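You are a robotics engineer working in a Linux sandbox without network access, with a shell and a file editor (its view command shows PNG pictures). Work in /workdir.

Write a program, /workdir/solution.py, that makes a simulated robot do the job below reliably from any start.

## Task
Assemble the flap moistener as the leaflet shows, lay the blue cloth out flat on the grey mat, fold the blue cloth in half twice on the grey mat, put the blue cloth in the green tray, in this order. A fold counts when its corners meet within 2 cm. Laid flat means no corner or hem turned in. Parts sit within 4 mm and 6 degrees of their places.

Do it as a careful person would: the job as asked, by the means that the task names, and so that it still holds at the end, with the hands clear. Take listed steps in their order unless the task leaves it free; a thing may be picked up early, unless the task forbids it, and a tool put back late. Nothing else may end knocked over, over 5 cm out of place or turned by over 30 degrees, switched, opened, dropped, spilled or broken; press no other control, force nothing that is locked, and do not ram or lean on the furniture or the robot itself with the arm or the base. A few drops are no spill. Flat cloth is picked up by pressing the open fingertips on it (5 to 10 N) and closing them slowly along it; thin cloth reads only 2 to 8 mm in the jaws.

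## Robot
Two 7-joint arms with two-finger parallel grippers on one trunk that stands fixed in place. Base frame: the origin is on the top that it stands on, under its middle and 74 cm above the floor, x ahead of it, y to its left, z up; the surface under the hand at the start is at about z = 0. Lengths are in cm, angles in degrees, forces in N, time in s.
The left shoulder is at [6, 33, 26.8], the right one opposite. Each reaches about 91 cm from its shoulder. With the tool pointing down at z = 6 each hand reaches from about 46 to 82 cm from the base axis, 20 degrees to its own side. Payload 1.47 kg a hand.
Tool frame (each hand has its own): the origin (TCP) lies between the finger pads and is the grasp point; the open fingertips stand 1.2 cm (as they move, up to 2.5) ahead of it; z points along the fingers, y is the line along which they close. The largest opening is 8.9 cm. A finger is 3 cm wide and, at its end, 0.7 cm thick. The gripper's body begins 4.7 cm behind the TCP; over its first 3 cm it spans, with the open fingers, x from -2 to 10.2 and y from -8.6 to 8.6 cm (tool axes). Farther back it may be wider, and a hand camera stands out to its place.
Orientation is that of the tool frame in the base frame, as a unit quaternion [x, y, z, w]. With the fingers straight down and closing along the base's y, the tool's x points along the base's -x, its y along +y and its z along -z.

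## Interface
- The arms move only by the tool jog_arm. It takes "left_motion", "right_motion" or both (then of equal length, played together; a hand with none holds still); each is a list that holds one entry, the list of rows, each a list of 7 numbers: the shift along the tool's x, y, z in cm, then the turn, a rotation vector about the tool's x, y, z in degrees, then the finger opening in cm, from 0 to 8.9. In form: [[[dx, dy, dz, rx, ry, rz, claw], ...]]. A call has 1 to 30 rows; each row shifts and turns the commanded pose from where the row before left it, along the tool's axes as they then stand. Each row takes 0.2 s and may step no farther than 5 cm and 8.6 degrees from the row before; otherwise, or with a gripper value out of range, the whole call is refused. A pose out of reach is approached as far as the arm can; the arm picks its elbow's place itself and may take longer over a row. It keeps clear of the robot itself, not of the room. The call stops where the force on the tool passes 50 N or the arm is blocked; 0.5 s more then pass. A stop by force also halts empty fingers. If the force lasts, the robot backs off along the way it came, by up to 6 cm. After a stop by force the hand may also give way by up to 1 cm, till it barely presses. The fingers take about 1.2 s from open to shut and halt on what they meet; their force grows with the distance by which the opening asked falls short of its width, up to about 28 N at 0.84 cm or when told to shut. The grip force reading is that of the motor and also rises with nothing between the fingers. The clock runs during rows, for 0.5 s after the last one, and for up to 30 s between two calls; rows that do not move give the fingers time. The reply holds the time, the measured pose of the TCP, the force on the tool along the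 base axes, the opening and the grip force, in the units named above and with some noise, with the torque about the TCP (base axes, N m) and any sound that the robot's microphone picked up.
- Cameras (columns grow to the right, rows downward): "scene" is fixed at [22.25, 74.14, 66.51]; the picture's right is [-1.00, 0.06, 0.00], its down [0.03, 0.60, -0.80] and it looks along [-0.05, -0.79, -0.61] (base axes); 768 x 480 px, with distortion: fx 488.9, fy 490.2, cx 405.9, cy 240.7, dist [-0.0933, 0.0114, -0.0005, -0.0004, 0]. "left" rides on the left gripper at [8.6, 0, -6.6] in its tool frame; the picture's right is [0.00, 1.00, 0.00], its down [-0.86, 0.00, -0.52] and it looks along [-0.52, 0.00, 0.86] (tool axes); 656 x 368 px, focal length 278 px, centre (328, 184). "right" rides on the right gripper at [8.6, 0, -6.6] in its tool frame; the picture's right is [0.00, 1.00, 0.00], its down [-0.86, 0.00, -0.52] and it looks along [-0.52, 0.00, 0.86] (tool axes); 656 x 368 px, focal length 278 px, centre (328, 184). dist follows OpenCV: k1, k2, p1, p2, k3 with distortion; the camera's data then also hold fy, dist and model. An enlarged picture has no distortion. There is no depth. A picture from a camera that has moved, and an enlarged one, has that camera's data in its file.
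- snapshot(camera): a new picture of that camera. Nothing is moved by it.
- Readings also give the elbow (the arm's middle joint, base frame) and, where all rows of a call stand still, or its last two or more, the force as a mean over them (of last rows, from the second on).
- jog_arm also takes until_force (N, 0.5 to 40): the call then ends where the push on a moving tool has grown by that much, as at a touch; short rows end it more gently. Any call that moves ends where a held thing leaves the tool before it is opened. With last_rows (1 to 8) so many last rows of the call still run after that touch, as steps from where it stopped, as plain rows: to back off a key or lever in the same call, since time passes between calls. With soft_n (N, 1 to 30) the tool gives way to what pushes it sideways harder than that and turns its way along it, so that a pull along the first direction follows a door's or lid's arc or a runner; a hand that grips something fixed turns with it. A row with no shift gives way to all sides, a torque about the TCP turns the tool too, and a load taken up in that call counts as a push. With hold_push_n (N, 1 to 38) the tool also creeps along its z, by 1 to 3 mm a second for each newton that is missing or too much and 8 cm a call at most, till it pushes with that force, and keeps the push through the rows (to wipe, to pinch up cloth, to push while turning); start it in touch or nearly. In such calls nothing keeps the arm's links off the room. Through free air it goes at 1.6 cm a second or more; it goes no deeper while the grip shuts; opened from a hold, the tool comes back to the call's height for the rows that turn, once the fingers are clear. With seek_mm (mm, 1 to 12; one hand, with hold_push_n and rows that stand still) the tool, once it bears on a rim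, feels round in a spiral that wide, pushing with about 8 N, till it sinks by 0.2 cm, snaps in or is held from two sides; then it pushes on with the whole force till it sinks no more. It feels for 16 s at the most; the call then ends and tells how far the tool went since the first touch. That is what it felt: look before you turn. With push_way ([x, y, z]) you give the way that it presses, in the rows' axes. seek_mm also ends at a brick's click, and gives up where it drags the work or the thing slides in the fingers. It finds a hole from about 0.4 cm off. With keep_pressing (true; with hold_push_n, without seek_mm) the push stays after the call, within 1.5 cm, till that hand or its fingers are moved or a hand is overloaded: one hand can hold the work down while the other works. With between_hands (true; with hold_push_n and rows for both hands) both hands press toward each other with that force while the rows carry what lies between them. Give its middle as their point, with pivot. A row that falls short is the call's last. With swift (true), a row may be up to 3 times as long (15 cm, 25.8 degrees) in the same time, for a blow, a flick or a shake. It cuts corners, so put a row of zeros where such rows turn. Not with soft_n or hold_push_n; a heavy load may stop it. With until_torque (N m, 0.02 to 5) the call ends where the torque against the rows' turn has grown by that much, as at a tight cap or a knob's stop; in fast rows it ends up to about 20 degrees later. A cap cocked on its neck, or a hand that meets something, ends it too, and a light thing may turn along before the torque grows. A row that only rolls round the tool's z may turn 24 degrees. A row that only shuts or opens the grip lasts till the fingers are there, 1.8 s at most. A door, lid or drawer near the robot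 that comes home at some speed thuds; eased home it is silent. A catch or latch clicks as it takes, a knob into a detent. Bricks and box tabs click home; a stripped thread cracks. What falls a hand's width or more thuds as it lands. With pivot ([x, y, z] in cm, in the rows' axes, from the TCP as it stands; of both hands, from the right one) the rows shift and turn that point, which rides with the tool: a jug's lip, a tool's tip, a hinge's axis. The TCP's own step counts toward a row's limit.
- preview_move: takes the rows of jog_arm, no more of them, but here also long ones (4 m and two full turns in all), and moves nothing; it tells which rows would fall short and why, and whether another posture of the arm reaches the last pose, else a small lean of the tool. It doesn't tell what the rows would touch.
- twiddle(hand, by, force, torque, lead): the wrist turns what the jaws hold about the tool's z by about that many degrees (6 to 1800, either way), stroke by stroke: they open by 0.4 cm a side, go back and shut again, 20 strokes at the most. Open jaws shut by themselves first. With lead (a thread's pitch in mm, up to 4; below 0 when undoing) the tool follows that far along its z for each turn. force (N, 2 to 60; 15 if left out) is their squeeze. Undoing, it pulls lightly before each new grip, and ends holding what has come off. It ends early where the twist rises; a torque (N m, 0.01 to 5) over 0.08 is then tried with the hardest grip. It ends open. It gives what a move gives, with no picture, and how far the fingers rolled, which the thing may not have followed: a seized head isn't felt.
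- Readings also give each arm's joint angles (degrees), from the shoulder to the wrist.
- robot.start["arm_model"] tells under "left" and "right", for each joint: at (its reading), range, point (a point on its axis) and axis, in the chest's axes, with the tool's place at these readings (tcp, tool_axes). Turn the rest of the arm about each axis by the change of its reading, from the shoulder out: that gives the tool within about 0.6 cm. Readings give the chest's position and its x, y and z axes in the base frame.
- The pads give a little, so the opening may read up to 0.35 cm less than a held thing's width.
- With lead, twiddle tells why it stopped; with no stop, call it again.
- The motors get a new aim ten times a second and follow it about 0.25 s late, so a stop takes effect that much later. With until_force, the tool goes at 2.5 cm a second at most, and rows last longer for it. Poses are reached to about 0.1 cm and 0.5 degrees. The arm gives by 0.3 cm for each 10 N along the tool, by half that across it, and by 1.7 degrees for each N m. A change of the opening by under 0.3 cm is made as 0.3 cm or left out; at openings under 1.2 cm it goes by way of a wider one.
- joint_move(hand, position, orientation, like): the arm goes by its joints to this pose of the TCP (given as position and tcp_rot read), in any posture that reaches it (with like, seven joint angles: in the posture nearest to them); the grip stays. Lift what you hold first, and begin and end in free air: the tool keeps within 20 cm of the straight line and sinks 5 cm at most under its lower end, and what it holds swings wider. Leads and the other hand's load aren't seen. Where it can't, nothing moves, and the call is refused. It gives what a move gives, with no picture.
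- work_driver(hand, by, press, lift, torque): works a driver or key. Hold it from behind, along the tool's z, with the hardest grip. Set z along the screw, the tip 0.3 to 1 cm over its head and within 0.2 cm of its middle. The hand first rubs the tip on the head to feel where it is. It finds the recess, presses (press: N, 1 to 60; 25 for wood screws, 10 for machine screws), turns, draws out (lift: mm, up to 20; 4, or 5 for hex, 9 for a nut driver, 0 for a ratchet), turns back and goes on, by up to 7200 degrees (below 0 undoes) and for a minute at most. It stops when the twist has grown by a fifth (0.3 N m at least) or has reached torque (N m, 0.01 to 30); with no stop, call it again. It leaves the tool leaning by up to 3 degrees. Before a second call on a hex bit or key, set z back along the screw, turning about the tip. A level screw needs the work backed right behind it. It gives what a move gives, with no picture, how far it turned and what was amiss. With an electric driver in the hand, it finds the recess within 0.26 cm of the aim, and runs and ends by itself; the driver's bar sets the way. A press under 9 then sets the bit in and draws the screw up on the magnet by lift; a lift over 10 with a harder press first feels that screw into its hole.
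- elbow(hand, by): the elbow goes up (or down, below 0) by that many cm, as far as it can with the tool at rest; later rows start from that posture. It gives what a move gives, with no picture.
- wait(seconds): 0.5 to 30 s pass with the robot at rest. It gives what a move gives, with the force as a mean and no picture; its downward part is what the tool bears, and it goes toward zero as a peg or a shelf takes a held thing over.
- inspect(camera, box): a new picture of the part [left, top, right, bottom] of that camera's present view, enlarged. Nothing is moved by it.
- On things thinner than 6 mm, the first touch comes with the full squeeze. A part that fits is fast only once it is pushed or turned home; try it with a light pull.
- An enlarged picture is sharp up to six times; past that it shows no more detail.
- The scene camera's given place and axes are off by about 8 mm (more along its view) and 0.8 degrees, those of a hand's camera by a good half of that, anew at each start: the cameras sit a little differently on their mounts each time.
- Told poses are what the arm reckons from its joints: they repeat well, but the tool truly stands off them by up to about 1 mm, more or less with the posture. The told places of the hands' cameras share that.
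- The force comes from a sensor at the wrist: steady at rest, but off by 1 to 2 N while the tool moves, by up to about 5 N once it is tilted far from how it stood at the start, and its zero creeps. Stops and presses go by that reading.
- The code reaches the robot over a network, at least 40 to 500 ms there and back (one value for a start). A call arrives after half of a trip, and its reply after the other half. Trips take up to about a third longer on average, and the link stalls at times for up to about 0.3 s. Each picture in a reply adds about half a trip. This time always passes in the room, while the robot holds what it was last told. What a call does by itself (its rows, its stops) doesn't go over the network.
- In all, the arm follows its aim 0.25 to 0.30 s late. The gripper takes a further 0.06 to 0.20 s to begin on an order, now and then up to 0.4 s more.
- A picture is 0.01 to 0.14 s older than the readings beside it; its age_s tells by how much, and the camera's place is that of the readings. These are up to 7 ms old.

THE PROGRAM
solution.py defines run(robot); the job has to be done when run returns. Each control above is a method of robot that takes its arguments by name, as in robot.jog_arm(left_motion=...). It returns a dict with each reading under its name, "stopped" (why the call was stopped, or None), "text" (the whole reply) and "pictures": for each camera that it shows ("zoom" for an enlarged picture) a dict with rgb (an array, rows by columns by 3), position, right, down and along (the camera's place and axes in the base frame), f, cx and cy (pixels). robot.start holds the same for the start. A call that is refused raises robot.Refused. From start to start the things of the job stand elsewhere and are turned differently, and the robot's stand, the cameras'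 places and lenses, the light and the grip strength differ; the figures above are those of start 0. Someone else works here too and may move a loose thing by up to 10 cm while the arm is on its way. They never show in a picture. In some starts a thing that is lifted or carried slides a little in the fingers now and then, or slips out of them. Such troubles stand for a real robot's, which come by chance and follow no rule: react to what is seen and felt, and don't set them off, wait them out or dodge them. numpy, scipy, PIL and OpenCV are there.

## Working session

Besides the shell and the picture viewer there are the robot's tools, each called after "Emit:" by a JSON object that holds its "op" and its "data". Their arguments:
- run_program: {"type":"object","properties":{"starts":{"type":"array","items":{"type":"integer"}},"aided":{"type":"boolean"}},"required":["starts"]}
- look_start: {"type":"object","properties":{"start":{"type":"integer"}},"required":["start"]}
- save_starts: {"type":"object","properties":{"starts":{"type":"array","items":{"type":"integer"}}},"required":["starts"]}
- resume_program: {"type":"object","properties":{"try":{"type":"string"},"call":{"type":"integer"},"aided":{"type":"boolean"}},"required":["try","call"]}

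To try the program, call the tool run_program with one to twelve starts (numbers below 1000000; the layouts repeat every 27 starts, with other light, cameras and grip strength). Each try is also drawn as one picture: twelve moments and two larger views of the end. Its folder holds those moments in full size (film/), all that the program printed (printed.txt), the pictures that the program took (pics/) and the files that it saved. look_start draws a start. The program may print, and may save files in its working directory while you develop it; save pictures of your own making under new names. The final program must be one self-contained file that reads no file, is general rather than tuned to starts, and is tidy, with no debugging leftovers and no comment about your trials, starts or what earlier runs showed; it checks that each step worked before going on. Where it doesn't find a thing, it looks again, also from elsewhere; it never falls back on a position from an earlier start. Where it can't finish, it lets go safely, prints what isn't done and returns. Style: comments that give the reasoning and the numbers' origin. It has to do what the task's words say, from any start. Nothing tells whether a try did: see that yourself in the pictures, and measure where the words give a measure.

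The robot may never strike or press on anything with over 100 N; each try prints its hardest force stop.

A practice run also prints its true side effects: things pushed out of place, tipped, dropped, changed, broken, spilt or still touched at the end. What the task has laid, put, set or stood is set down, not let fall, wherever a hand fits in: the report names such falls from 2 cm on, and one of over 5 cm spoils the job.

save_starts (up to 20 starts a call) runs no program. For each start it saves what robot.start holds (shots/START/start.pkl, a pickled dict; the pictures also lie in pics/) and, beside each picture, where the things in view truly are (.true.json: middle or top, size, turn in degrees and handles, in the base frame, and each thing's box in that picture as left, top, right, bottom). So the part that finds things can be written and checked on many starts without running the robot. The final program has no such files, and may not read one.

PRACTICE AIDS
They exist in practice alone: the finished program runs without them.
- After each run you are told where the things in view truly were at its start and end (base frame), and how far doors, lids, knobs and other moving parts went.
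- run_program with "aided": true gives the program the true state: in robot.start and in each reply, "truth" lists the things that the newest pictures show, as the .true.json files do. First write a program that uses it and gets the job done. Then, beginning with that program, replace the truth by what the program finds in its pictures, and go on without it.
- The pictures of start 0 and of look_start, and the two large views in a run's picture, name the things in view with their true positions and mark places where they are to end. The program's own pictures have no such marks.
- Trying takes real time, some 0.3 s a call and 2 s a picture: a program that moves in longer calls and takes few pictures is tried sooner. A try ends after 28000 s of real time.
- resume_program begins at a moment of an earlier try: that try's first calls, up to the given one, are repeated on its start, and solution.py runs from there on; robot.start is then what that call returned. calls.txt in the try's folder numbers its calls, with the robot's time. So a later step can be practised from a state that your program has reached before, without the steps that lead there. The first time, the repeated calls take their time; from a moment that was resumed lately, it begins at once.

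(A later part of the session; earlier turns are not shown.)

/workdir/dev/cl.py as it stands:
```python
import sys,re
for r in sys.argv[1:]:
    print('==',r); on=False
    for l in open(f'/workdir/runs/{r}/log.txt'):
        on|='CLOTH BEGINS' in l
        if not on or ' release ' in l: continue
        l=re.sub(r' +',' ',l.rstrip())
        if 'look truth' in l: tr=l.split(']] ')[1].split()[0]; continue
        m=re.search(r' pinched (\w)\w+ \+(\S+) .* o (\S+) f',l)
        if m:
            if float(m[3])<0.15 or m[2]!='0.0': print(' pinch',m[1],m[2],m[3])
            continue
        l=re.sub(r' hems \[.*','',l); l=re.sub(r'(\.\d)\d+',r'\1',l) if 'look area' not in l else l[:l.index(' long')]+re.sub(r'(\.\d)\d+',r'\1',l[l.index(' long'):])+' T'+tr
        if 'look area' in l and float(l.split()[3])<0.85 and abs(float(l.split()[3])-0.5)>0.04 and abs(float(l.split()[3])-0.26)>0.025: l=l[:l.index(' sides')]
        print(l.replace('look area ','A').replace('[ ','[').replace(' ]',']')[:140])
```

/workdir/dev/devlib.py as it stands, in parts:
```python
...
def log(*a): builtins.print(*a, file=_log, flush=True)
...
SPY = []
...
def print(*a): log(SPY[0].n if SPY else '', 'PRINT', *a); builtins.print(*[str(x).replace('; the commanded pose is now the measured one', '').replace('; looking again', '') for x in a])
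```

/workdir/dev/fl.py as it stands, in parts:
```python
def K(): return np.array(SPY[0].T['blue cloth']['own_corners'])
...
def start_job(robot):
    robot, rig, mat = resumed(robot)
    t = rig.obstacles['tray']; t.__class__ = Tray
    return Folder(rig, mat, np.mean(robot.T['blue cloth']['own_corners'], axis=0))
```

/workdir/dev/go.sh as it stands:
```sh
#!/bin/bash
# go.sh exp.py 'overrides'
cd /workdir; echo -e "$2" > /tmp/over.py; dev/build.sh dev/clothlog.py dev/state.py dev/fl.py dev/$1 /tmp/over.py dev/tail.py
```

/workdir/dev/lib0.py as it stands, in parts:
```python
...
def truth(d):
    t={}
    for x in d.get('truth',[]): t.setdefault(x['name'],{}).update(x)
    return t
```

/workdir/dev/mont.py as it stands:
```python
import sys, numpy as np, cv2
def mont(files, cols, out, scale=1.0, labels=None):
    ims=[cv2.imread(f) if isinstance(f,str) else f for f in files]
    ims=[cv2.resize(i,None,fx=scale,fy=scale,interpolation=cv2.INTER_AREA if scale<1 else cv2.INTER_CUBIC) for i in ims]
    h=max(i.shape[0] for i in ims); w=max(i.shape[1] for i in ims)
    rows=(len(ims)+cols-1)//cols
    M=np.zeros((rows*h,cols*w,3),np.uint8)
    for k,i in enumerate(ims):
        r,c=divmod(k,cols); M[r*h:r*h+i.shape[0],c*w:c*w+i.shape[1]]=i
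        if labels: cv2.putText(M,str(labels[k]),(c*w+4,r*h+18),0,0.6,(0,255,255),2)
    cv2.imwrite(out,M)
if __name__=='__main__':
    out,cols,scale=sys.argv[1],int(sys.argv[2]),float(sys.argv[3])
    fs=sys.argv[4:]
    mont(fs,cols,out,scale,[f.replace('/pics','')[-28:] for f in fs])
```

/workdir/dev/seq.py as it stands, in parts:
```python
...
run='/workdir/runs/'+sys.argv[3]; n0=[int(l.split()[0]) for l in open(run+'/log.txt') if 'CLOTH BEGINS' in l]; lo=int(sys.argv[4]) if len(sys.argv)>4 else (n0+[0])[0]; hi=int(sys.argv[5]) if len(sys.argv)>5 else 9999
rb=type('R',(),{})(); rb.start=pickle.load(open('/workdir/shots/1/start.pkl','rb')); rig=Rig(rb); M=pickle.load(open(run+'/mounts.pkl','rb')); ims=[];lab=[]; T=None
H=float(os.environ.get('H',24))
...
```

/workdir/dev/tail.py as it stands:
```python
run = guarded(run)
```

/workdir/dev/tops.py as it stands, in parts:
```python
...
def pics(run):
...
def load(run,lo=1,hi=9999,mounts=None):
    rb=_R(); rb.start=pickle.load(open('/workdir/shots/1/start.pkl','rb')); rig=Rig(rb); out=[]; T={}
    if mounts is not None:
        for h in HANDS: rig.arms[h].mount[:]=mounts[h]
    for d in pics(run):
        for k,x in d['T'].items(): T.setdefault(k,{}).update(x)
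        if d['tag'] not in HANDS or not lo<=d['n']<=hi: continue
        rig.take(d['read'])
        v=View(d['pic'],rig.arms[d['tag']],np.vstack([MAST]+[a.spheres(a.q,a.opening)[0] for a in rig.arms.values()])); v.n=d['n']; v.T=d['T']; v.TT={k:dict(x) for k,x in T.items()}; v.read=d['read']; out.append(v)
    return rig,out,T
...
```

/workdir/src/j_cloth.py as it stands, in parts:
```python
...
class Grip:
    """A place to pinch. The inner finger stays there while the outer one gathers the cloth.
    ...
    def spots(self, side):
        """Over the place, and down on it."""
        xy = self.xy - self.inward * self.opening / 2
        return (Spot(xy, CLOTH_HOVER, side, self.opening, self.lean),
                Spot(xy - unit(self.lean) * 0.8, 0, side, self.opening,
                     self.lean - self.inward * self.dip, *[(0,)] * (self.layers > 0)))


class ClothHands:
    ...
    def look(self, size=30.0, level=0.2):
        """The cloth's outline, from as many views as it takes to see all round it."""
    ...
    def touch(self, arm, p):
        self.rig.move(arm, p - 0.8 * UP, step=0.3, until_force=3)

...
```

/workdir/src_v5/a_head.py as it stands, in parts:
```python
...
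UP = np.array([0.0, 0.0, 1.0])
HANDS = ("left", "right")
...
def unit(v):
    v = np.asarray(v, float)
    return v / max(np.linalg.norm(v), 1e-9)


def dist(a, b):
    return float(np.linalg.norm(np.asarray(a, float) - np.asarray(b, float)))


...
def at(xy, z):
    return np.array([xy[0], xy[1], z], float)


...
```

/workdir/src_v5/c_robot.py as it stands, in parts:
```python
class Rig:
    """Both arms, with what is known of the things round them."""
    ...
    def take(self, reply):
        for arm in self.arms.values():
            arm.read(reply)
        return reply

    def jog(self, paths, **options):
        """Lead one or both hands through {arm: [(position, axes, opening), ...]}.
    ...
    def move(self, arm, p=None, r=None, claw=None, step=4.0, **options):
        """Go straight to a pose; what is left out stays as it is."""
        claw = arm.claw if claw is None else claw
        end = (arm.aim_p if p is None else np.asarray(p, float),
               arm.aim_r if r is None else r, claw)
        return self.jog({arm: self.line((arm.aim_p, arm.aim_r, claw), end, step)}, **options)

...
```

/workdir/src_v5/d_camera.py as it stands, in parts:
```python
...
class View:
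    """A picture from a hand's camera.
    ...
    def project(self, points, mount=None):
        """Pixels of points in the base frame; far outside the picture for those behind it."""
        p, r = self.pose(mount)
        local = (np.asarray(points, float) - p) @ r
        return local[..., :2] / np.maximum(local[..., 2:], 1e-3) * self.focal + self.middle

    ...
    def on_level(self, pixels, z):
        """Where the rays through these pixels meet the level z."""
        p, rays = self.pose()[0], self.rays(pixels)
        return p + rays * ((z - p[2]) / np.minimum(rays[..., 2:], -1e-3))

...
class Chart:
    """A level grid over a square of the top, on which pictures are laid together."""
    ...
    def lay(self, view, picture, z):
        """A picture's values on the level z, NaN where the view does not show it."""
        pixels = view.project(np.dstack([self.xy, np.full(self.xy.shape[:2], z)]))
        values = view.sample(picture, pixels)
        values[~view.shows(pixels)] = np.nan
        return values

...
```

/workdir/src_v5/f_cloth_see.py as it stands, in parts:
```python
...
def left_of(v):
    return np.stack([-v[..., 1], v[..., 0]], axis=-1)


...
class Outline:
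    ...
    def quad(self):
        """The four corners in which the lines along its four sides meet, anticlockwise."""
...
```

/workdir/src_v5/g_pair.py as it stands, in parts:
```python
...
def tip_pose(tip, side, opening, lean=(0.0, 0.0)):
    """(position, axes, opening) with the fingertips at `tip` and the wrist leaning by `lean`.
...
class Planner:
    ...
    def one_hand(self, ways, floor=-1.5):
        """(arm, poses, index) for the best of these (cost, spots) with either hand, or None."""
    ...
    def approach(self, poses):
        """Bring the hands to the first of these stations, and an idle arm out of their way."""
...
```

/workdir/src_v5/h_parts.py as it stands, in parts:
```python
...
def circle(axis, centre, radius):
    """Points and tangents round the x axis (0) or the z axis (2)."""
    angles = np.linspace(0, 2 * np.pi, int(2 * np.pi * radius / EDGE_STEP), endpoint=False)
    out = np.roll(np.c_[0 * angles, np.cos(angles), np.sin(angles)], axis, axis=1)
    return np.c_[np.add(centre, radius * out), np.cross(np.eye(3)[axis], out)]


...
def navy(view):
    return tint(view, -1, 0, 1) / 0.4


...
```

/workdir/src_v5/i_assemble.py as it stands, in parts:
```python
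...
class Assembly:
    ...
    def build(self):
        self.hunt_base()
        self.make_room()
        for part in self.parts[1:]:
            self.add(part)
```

View /workdir/view/a.png

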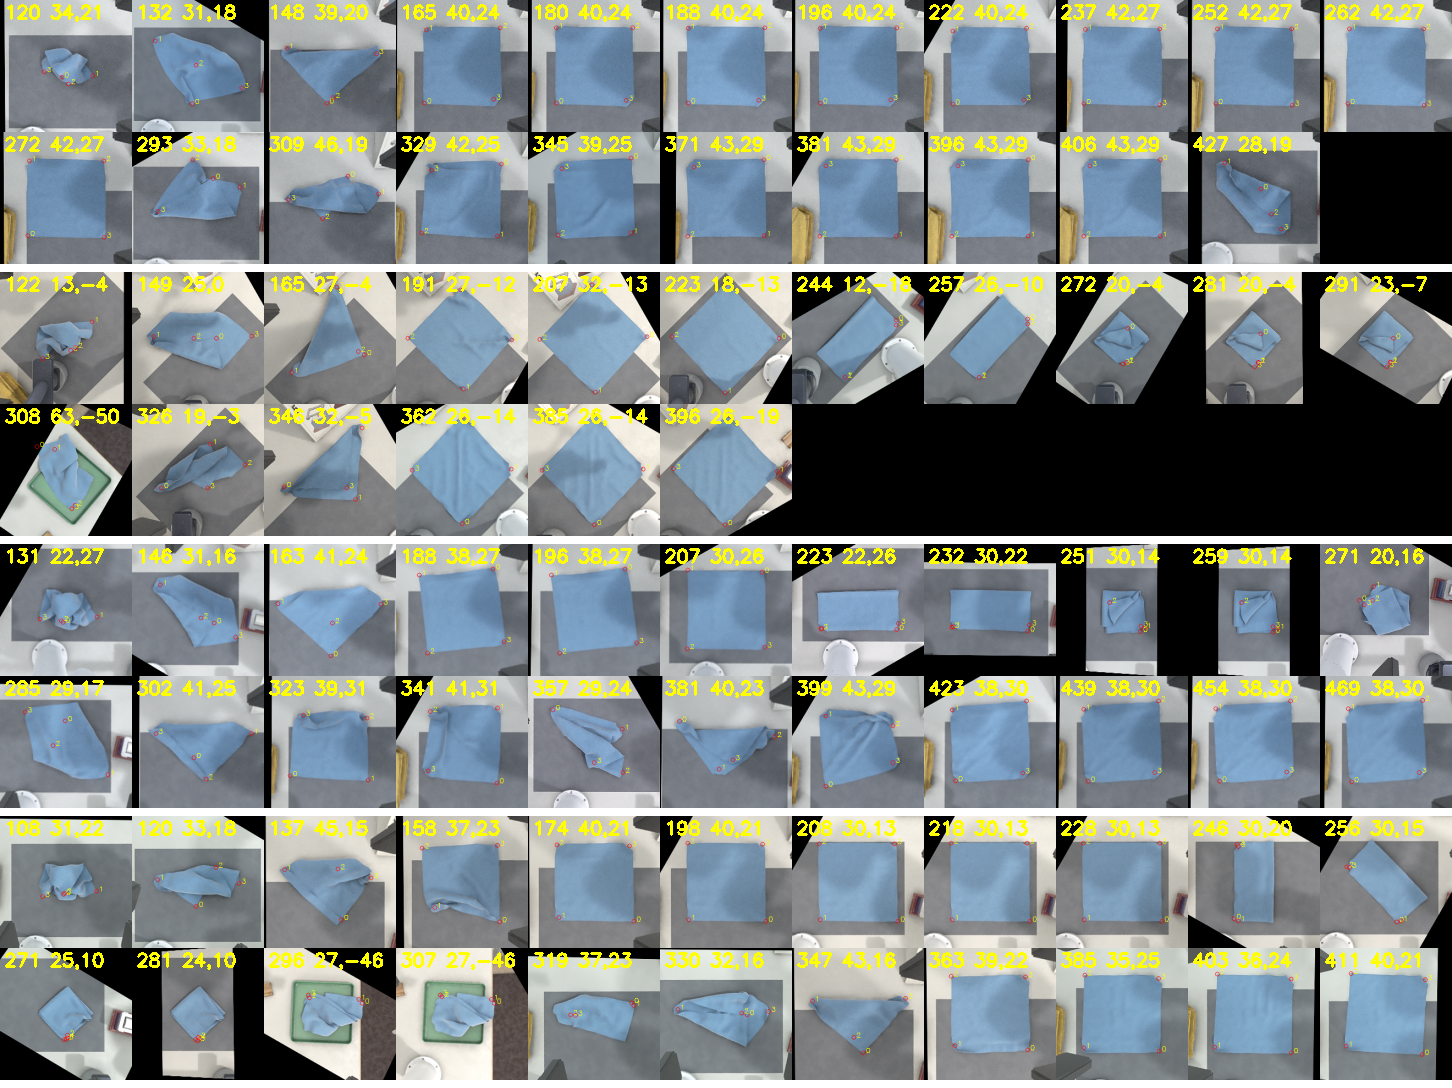

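```bash
cd /workdir; ls dev/exp*.py | tr '\n' ' '; for a in "2 236 246" "25 260 270" "14 259 267" "14 285 293" "25 294 304"; do set -- $a; echo "== $1"; awk -v a=$2 -v b=$3 '$1>=a && $1<=b' runs/056_start$1/spy.txt | grep hold_push | sed 's/q\[.*//' | cut -c1-120; done; cat > dev/truth.py <<'EOF'
from tops import *
run='/workdir/runs/'+sys.argv[1]; lo,hi=map(int,sys.argv[2:4]); K=None
for d in pics(run):
    for t in d['truth'] or []:
        if t['name']=='blue cloth' and lo<=d['n']<=hi and t['own_corners']!=K: K=t['own_corners']; print(d['n'],K,t['lies_open'],t['top_z'])
EOF
cd dev; python3 truth.py 056_start2 230 252;  python3 truth.py 056_start25 255 273; python3 truth.py 056_start14 254 297
```

```text
dev/exp1.py dev/exp10.py dev/exp11.py dev/exp12.py dev/exp13.py dev/exp14.py dev/exp15.py dev/exp16.py dev/exp17.py dev/exp18.py dev/exp19.py dev/exp2.py dev/exp20.py dev/exp21.py dev/exp22.py dev/exp23.py dev/exp24.py dev/exp25.py dev/exp3.py dev/exp4.py dev/exp5.py dev/exp5lib.py dev/exp6.py dev/exp7.py dev/exp7lib.py dev/exp8.py dev/exp9.py dev/expcommon.py == 2
242 925 527.6 jog_arm {'hold_push_n': 7} L14 p[35.98, 33.6, 2.9] f[-0.4, 2.1, 6.1] o0.48 
243 942 532.0 jog_arm {'hold_push_n': 7} R18 p[26.08, 34.08, 2.71] f[-0.9, 1.4, 6.5] o0.27 
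== 25
264 991 625.9 jog_arm {'hold_push_n': 7} L14 p[38.65, -14.82, 2.94] f[1.9, -1.7, 7.6] o0.84 
265 1012 630.3 jog_arm {'hold_push_n': 7} R18 p[31.56, -22.22, 2.68] f[0.2, -2.2, 7.4] o0.29 
== 14
263 953 553.7 jog_arm {'hold_push_n': 7} L18 p[35.64, 26.81, 2.68] f[0.4, 0.6, 6.1] o0.32 
264 967 557.1 jog_arm {'hold_push_n': 7} R14 p[42.86, 19.99, 2.92] f[1.9, 1.9, 6.7] o0.24 
== 14
288 1097 614.9 jog_arm {'hold_push_n': 7} R20 p[18.14, 10.31, 2.86] f[-1.8, 1.0, 7.4] o0.32 
== 25
299 1153 705.0 jog_arm {'hold_push_n': 7} R20 p[16.57, -7.65, 2.76] f[-2.3, -0.5, 6.7] o0.29 
232 [[22.8, 8.5, 0.5], [24.4, 35.5, 1.1], [24.1, 36.0, 0.2], [24.9, 7.8, 1.1]] 0.51 1.5
241 [[22.8, 8.5, 0.5], [24.7, 35.7, 1.2], [24.2, 36.1, 0.2], [24.8, 7.8, 1.0]] 0.51 1.5
251 [[22.1, 8.0, 0.3], [23.5, 6.5, 0.4], [32.8, 19.1, 1.8], [24.1, 7.9, 0.1]] 0.27 3.3
257 [[33.2, -24.1, 0.6], [12.1, -6.5, 1.3], [12.2, -6.6, 2.1], [31.5, -24.1, 1.3]] 0.5 2.1
263 [[33.9, -24.1, 0.3], [12.3, -6.4, 1.3], [12.4, -6.5, 2.1], [32.2, -24.1, 1.1]] 0.5 2.1
272 [[24.4, -6.7, 1.8], [12.1, -6.4, 0.1], [12.1, -6.3, 0.3], [11.3, -5.0, 1.3]] 0.27 3.7
256 [[15.9, 11.2, 1.1], [16.4, 9.6, 0.9], [36.0, 29.3, 0.1], [35.7, 28.3, 1.4]] 0.5 1.5
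262 [[15.9, 11.2, 1.1], [16.5, 9.6, 0.9], [36.1, 29.3, 0.1], [35.7, 28.3, 1.3]] 0.5 1.5
271 [[15.8, 10.8, 0.6], [16.3, 9.3, 0.6], [17.4, 9.6, 1.3], [16.0, 9.9, 1.5]] 0.26 4.0
281 [[15.5, 10.9, 0.1], [15.9, 9.4, 0.2], [16.4, 9.9, 1.1], [15.2, 10.2, 1.0]] 0.27 3.6
287 [[15.5, 10.9, 0.1], [15.9, 9.4, 0.1], [16.5, 10.0, 0.9], [15.4, 10.4, 1.1]] 0.27 3.6
296 [[31.3, -58.5, 1.4], [32.7, -57.4, 1.8], [33.3, -39.4, 2.0], [34.4, -39.0, 1.2]] 0.31 5.1
```

```bash
cd /workdir/dev; python3 truth.py 056_start10 160 275; sed -n '/CLOTH BEGINS/,$p' ../runs/056_start10/log.txt | head -14 | cut -c1-80 | tr '\n' ';'; H=17 python3 seq.py 4 1.5 056_start10 160 275
```

```text
165 [[26.6, 38.1, 1.2], [53.1, 37.3, 0.8], [54.0, 10.5, 0.1], [27.9, 12.8, 0.1]] 0.98 1.2
180 [[26.6, 38.2, 1.1], [54.0, 38.1, 1.0], [54.0, 10.5, 0.1], [27.7, 12.8, 0.1]] 0.97 1.1
188 [[26.6, 38.2, 1.1], [53.9, 38.1, 1.0], [54.0, 10.5, 0.1], [27.7, 12.7, 0.1]] 0.98 1.1
196 [[26.6, 38.2, 1.1], [53.9, 38.1, 1.0], [54.0, 10.5, 0.1], [27.8, 12.7, 0.1]] 0.98 1.1
211 [[26.6, 38.2, 1.1], [53.9, 38.0, 0.1], [54.0, 10.4, 0.1], [27.8, 12.7, 0.1]] 0.98 1.1
222 [[26.7, 38.4, 0.9], [53.3, 38.4, 0.1], [54.3, 11.5, 0.2], [28.3, 12.6, 0.1]] 0.98 1.3
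237 [[29.1, 41.5, 0.9], [56.0, 40.7, 0.1], [56.3, 13.8, 0.2], [28.6, 13.8, 0.1]] 0.98 0.9
252 [[29.1, 41.5, 0.9], [56.2, 40.7, 0.1], [56.3, 13.8, 0.2], [28.4, 13.6, 0.1]] 0.98 0.9
262 [[29.1, 41.5, 0.9], [56.2, 40.8, 0.1], [56.3, 13.8, 0.2], [28.4, 13.6, 0.1]] 0.98 0.9
272 [[29.1, 41.5, 0.9], [56.2, 40.7, 0.1], [56.3, 13.8, 0.2], [28.4, 13.6, 0.1]] 0.98 0.9
116 CLOTH BEGINS 168.8;171 stroke [25.21  9.63] 8.1 True ;177 stroke [54.12 38.27] 6.5 True ;186 stroke [25.3  9.7] 7.7 True ;194 stroke [25.44  9.77] 7.4 True ;202 stroke [25.41  9.79] 7.5 True ;228 stroke [26.27  9.83] 7.2 True ;234 stroke [54.65 38.87] 6.9 True ;243 stroke [28.04 12.83] 6.5 True ;249 stroke [57.19 41.31] 6.5 True ;259 stroke [57.23 41.43] 6.5 True ;269 stroke [57.24 41.43] 6.5 True ;284 PRINT cloth: stopped in row 21 (left hand): the held thing left the tool; th;355 stroke [24.9  38.39] 6.5 True ;
```

View /workdir/view/a.png

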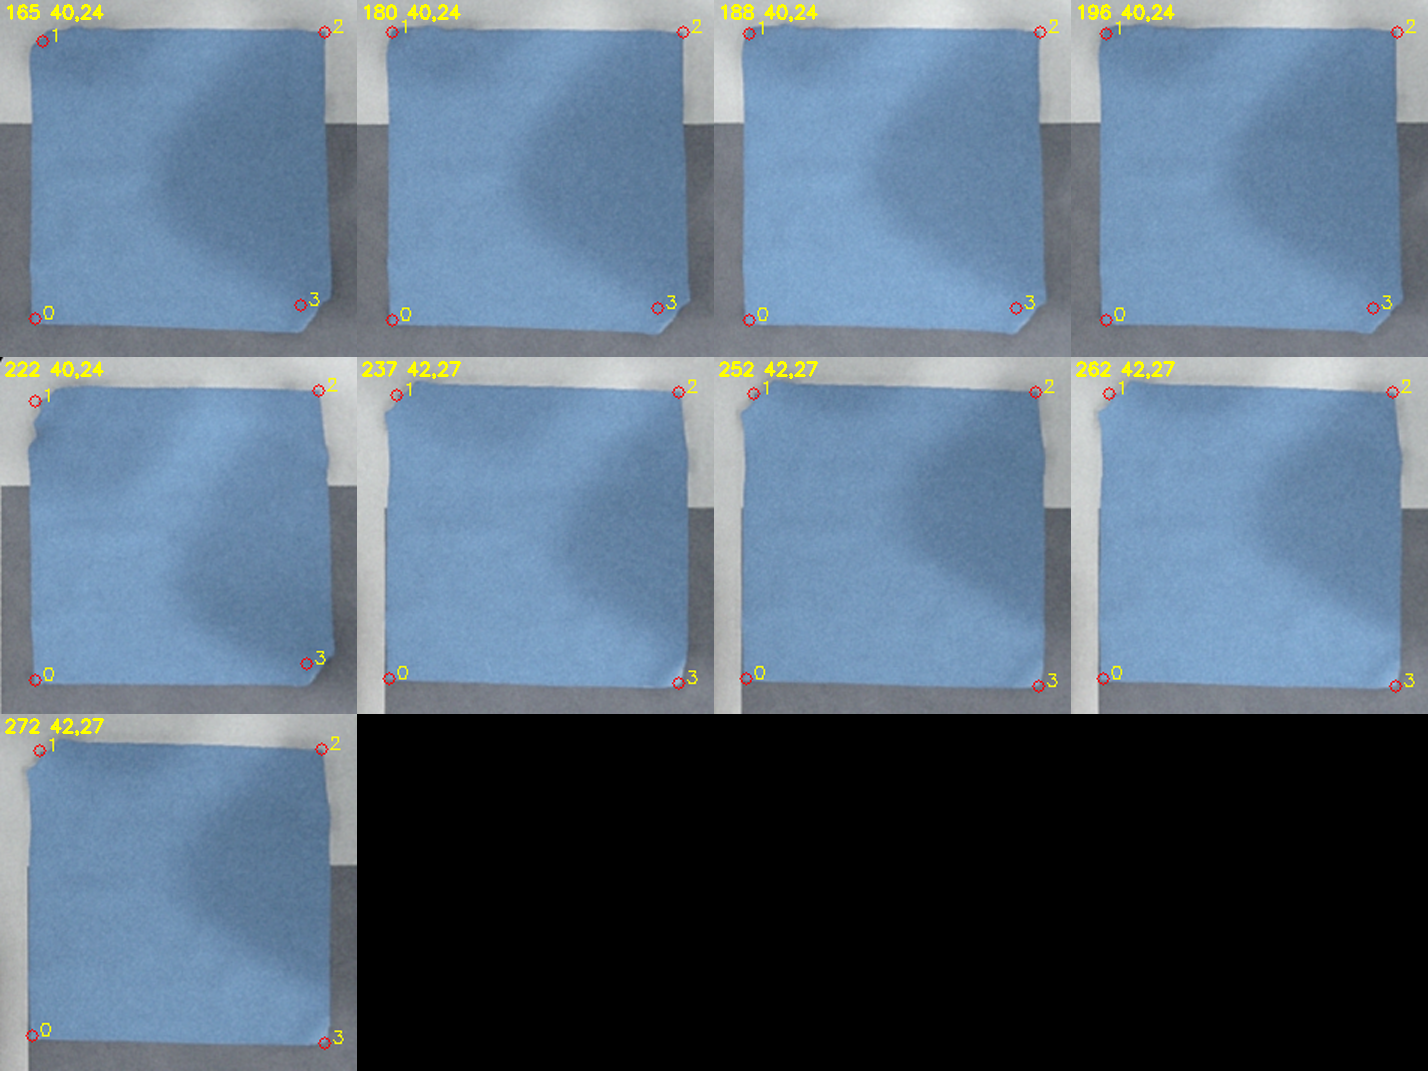

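```bash
cd /workdir/dev; cat > crop.py <<'EOF'
from tops import *
# crop.py cols scale run:n ... : ortho close-ups with raised contrast
rb=type('R',(),{})(); rb.start=pickle.load(open('/workdir/shots/1/start.pkl','rb')); rig=Rig(rb); ims=[];lab=[]; H=float(os.environ.get('H',11))
for a in sys.argv[3:]:
    run,ns=a.split(':'); run='/workdir/runs/'+run; M=pickle.load(open(run+'/mounts.pkl','rb')); T=None
    for d in pics(run):
        for t in d['truth'] or []:
            if t['name']=='blue cloth': T=t
        h=d['tag']
        if h in HANDS and str(d['n']) in ns.split(','):
            rig.take(d['read']); rig.arms[h].mount[:]=M[h]; v=View(d['pic'],rig.arms[h],[]); c=np.array(T['centre'][:2])
            if os.environ.get('RAW'): im=np.ascontiguousarray(v.rgb[...,::-1]); P=lambda k:v.project(np.array(k)).astype(int).tolist()
            else:
                ch=Chart(c,H,H/180); im=np.nan_to_num(np.dstack([ch.lay(v,np.float32(v.rgb[...,k]),0.8) for k in (2,1,0)])); P=lambda k:((v.on_level(v.project(np.array(k)),0.8)[:2]-c+H)/ch.step).astype(int).tolist()
            g=v.rgb[navy(v)>0.8][:,::-1].mean(0); im=np.ascontiguousarray(np.clip((im-g)*2+140,0,255).astype(np.uint8))
            for i,k in enumerate(T['own_corners']): cv2.circle(im,P(k),3,(0,0,255),1); cv2.putText(im,str(i),(P(k)[0]+5,P(k)[1]),0,0.4,(0,255,255),1)
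            ims.append(im); lab.append('%s %d'%(run.split('start')[1],d['n']))
mont(ims,int(sys.argv[1]),'/workdir/view/a.png',float(sys.argv[2]),lab)
EOF
python3 crop.py 4 0.95 056_start2:251 056_start25:272 056_start14:271,281; cp ../view/a.png /tmp/1.png; RAW=1 python3 crop.py 3 0.695 056_start2:241 056_start25:263 056_start14:287; python3 -c "
import cv2,numpy as np
a,b=cv2.imread('/tmp/1.png'),cv2.imread('/workdir/view/a.png'); w=min(a.shape[1],b.shape[1])
cv2.imwrite('/workdir/view/a.png',np.vstack([a[:,:w],b[:,:w]]))"
```

```text
(no output)
```

View /workdir/view/a.png

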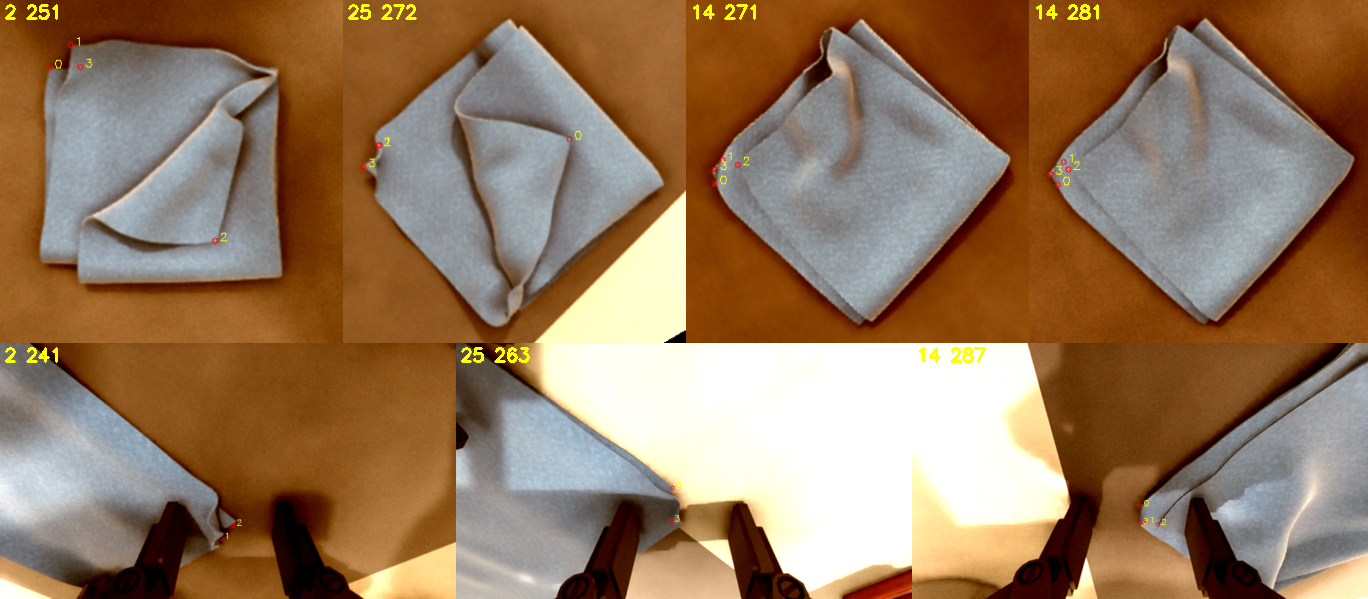

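```bash
cd /workdir/dev
cat > exp26.py <<'EOF'
def run(robot):
    job = start_job(robot); rig = job.rig; outline = job.look(*LOOK); q = outline.quad(); k = K(); log(k)
    c = min(q, key=lambda c: dist(c, k[KI, :2])); e = sorted(q, key=lambda x: dist(x, c))[1:3]
    grip = Grip(c, unit(unit(e[0] - c) + unit(e[1] - c)), (6.5, 4.5, 0), 2)
    arm, poses, i = job.planner.one_hand([(0, list(grip.spots(s))) for s in grip.sides])
    job.planner.approach(poses); side = grip.sides[i]
    def probe(xy, dip, tag):
        p, r, o = tip_pose(at(xy, 0), side, 6.5, -grip.inward * dip)
        rig.move(arm, p + 1.2 * UP, r); t0 = np.array(rig.robot.wait(seconds=0.5)[arm.name + '_wrist_torque'])
        job.touch(arm, p); z3 = arm.p[2] - p[2]; f3 = arm.force[2]; t3 = np.array(SPY[0].last[arm.name + '_wrist_torque']) - t0
        rig.jog({arm: [(arm.aim_p, arm.aim_r, o)] * 6}, hold_push_n=7)
        t = np.array(SPY[0].last[arm.name + '_wrist_torque']) - t0; ax = at(-left_of(grip.inward), 0)
        log(tag, 'dip', dip, 'true dip %.1f' % np.degrees(arm.r[:2, 2] @ grip.inward), 'touch z %.2f f %.1f lever %.1f' % (z3, f3, 100 * t3 @ ax / f3), '| z %.2f f %.1f lever %.1f' % (arm.p[2] - p[2], arm.force[2], 100 * t @ ax / arm.force[2]), t0, t)
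        rig.move(arm, arm.aim_p + 1.2 * UP)
    xy = grip.xy - grip.inward * 3.25
    for dip in (0, 3): probe(xy - grip.inward * 8, dip, 'table')
    for dip in (9, 7, 5, 4, 3, 2, 1): probe(xy, dip, 'cloth')
EOF
./go.sh exp26.py 'LOOK=(29.9,0.4);KI=0'
```

```text
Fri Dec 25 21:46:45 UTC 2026
```

Emit:
{"op": "resume_program", "data": {"try": "049_start13", "call": 229, "aided": true}}

```text
start 13: the program ran to its end; ended at 632 s after 50 calls; force stops 0; side effects: none; picture: runs/057_start13/film.png
truly, at the start (base frame, cm): moistener foot middle [11.2, -6.9, 0.8], turned -97.0 degrees; blue well middle [21.1, -21.2, 2.6], turned -96.0 degrees; felt wick middle [6.6, -19.4, 0.9], turned 94.0 degrees; white roller middle [28.4, -27.7, 2.2], turned -5.0 degrees; steel collar middle [36.2, -7.3, 0.6], turned 14.0 degrees; blue cloth middle [25.8, 22.7, 2.3], its own corners [[21.4, 24.4, 0.4], [24.5, 12.3, 0.2], [22.0, 21.9, 4.5], [22.3, 32.1, 0.1]], 22% lying open; grey mat top [28.3, 19.0, 0.0], turned -90.0 degrees; green tray top [34.4, -45.7, 0.4], turned -90.0 degrees; green tray middle [34.4, -45.7, 1.1], turned -90.0 degrees; roller chock middle [28.6, -27.7, 0.6], turned -96.0 degrees; moistener leaflet middle [63.9, -14.8, 13.3], turned -88.0 degrees
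truly, at the end (base frame, cm): moistener foot middle [11.2, -6.9, 0.8], turned -97.0 degrees; blue well middle [21.1, -21.2, 2.6], turned -96.0 degrees; felt wick middle [6.6, -19.4, 0.9], turned 94.0 degrees; white roller middle [28.4, -27.7, 2.2], turned -5.0 degrees; steel collar middle [36.2, -7.3, 0.6], turned 14.0 degrees; blue cloth middle [37.4, 11.7, 0.2], its own corners [[43.1, 25.9, 0.7], [45.1, 25.2, 0.1], [44.1, -2.6, 0.1], [44.2, -1.9, 0.8]], 51% lying open; grey mat top [28.3, 19.0, 0.0], turned -90.0 degrees; green tray top [34.4, -45.7, 0.4], turned -90.0 degrees; folded yellow t-shirt middle [30.6, 53.8, 3.0], turned -89.0 degrees; folded yellow t-shirt middle [30.1, 54.2, 1.0], turned -91.0 degrees; yellow t-shirt middle [28.8, 54.4, 5.2], its own corners (two of the hem, then the upper outer ends) [[38.5, 57.5, 4.9], [38.2, 51.0, 5.5], [31.6, 48.8, 5.0], [31.0, 60.0, 5.0]], the middle of its top edge [38.7, 54.5, 4.7], 28% lying open; moistener leaflet middle [63.9, -14.8, 13.3], turned -88.0 degrees; roller chock middle [28.6, -27.7, 0.6], turned -96.0 degrees
```

```bash
cd /workdir; tail -12 runs/057*/log.txt | cut -c1-200
```

```text
 [45.1 25.2  0.1]
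 [44.1 -2.6  0.1]
 [44.2 -1.9  0.8]]
table dip 0 true dip 0.0 touch z -0.00 f 0.3 lever -11.9 | z -0.03 f 5.6 lever 1.0 [ 0.13 -0.01  0.  ] [-0.01  0.07  0.01]
table dip 3 true dip 2.3 touch z -0.00 f 0.6 lever 0.0 | z -0.18 f 6.7 lever -3.6 [ 0.11  0.01 -0.01] [ 0.23 -0.11  0.06]
cloth dip 9 true dip 9.1 touch z -0.01 f 1.4 lever -4.0 | z -0.10 f 6.6 lever -4.4 [ 0.13  0.06 -0.03] [ 0.27 -0.14  0.07]
cloth dip 7 true dip 7.0 touch z -0.01 f 1.3 lever 0.6 | z -0.12 f 5.9 lever -4.7 [ 0.14  0.   -0.02] [ 0.25 -0.14  0.06]
cloth dip 5 true dip 5.0 touch z 0.03 f 0.9 lever 1.6 | z -0.10 f 6.4 lever -3.0 [ 0.12  0.02 -0.01] [ 0.21 -0.06  0.06]
cloth dip 4 true dip 3.9 touch z 0.02 f 0.7 lever -3.0 | z -0.09 f 6.5 lever -3.5 [ 0.09 -0.01 -0.01] [ 0.23 -0.09  0.09]
cloth dip 3 true dip 3.2 touch z 0.04 f 0.7 lever -5.0 | z -0.07 f 7.0 lever -4.6 [0.09 0.03 0.  ] [ 0.31 -0.15  0.05]
cloth dip 2 true dip 2.2 touch z 0.01 f 0.3 lever -4.9 | z -0.05 f 7.0 lever -0.1 [0.14 0.06 0.  ] [-0.01 -0.02  0.02]
cloth dip 1 true dip 1.5 touch z 0.11 f 2.0 lever 4.6 | z 0.03 f 6.0 lever 4.4 [ 0.13 -0.04  0.  ] [-0.18  0.19 -0.01]
```

```bash
cd /workdir/dev; H=16 python3 crop.py 3 1.3 056_start2:232 056_start25:257 056_start14:246
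```

```text
(no output)
```

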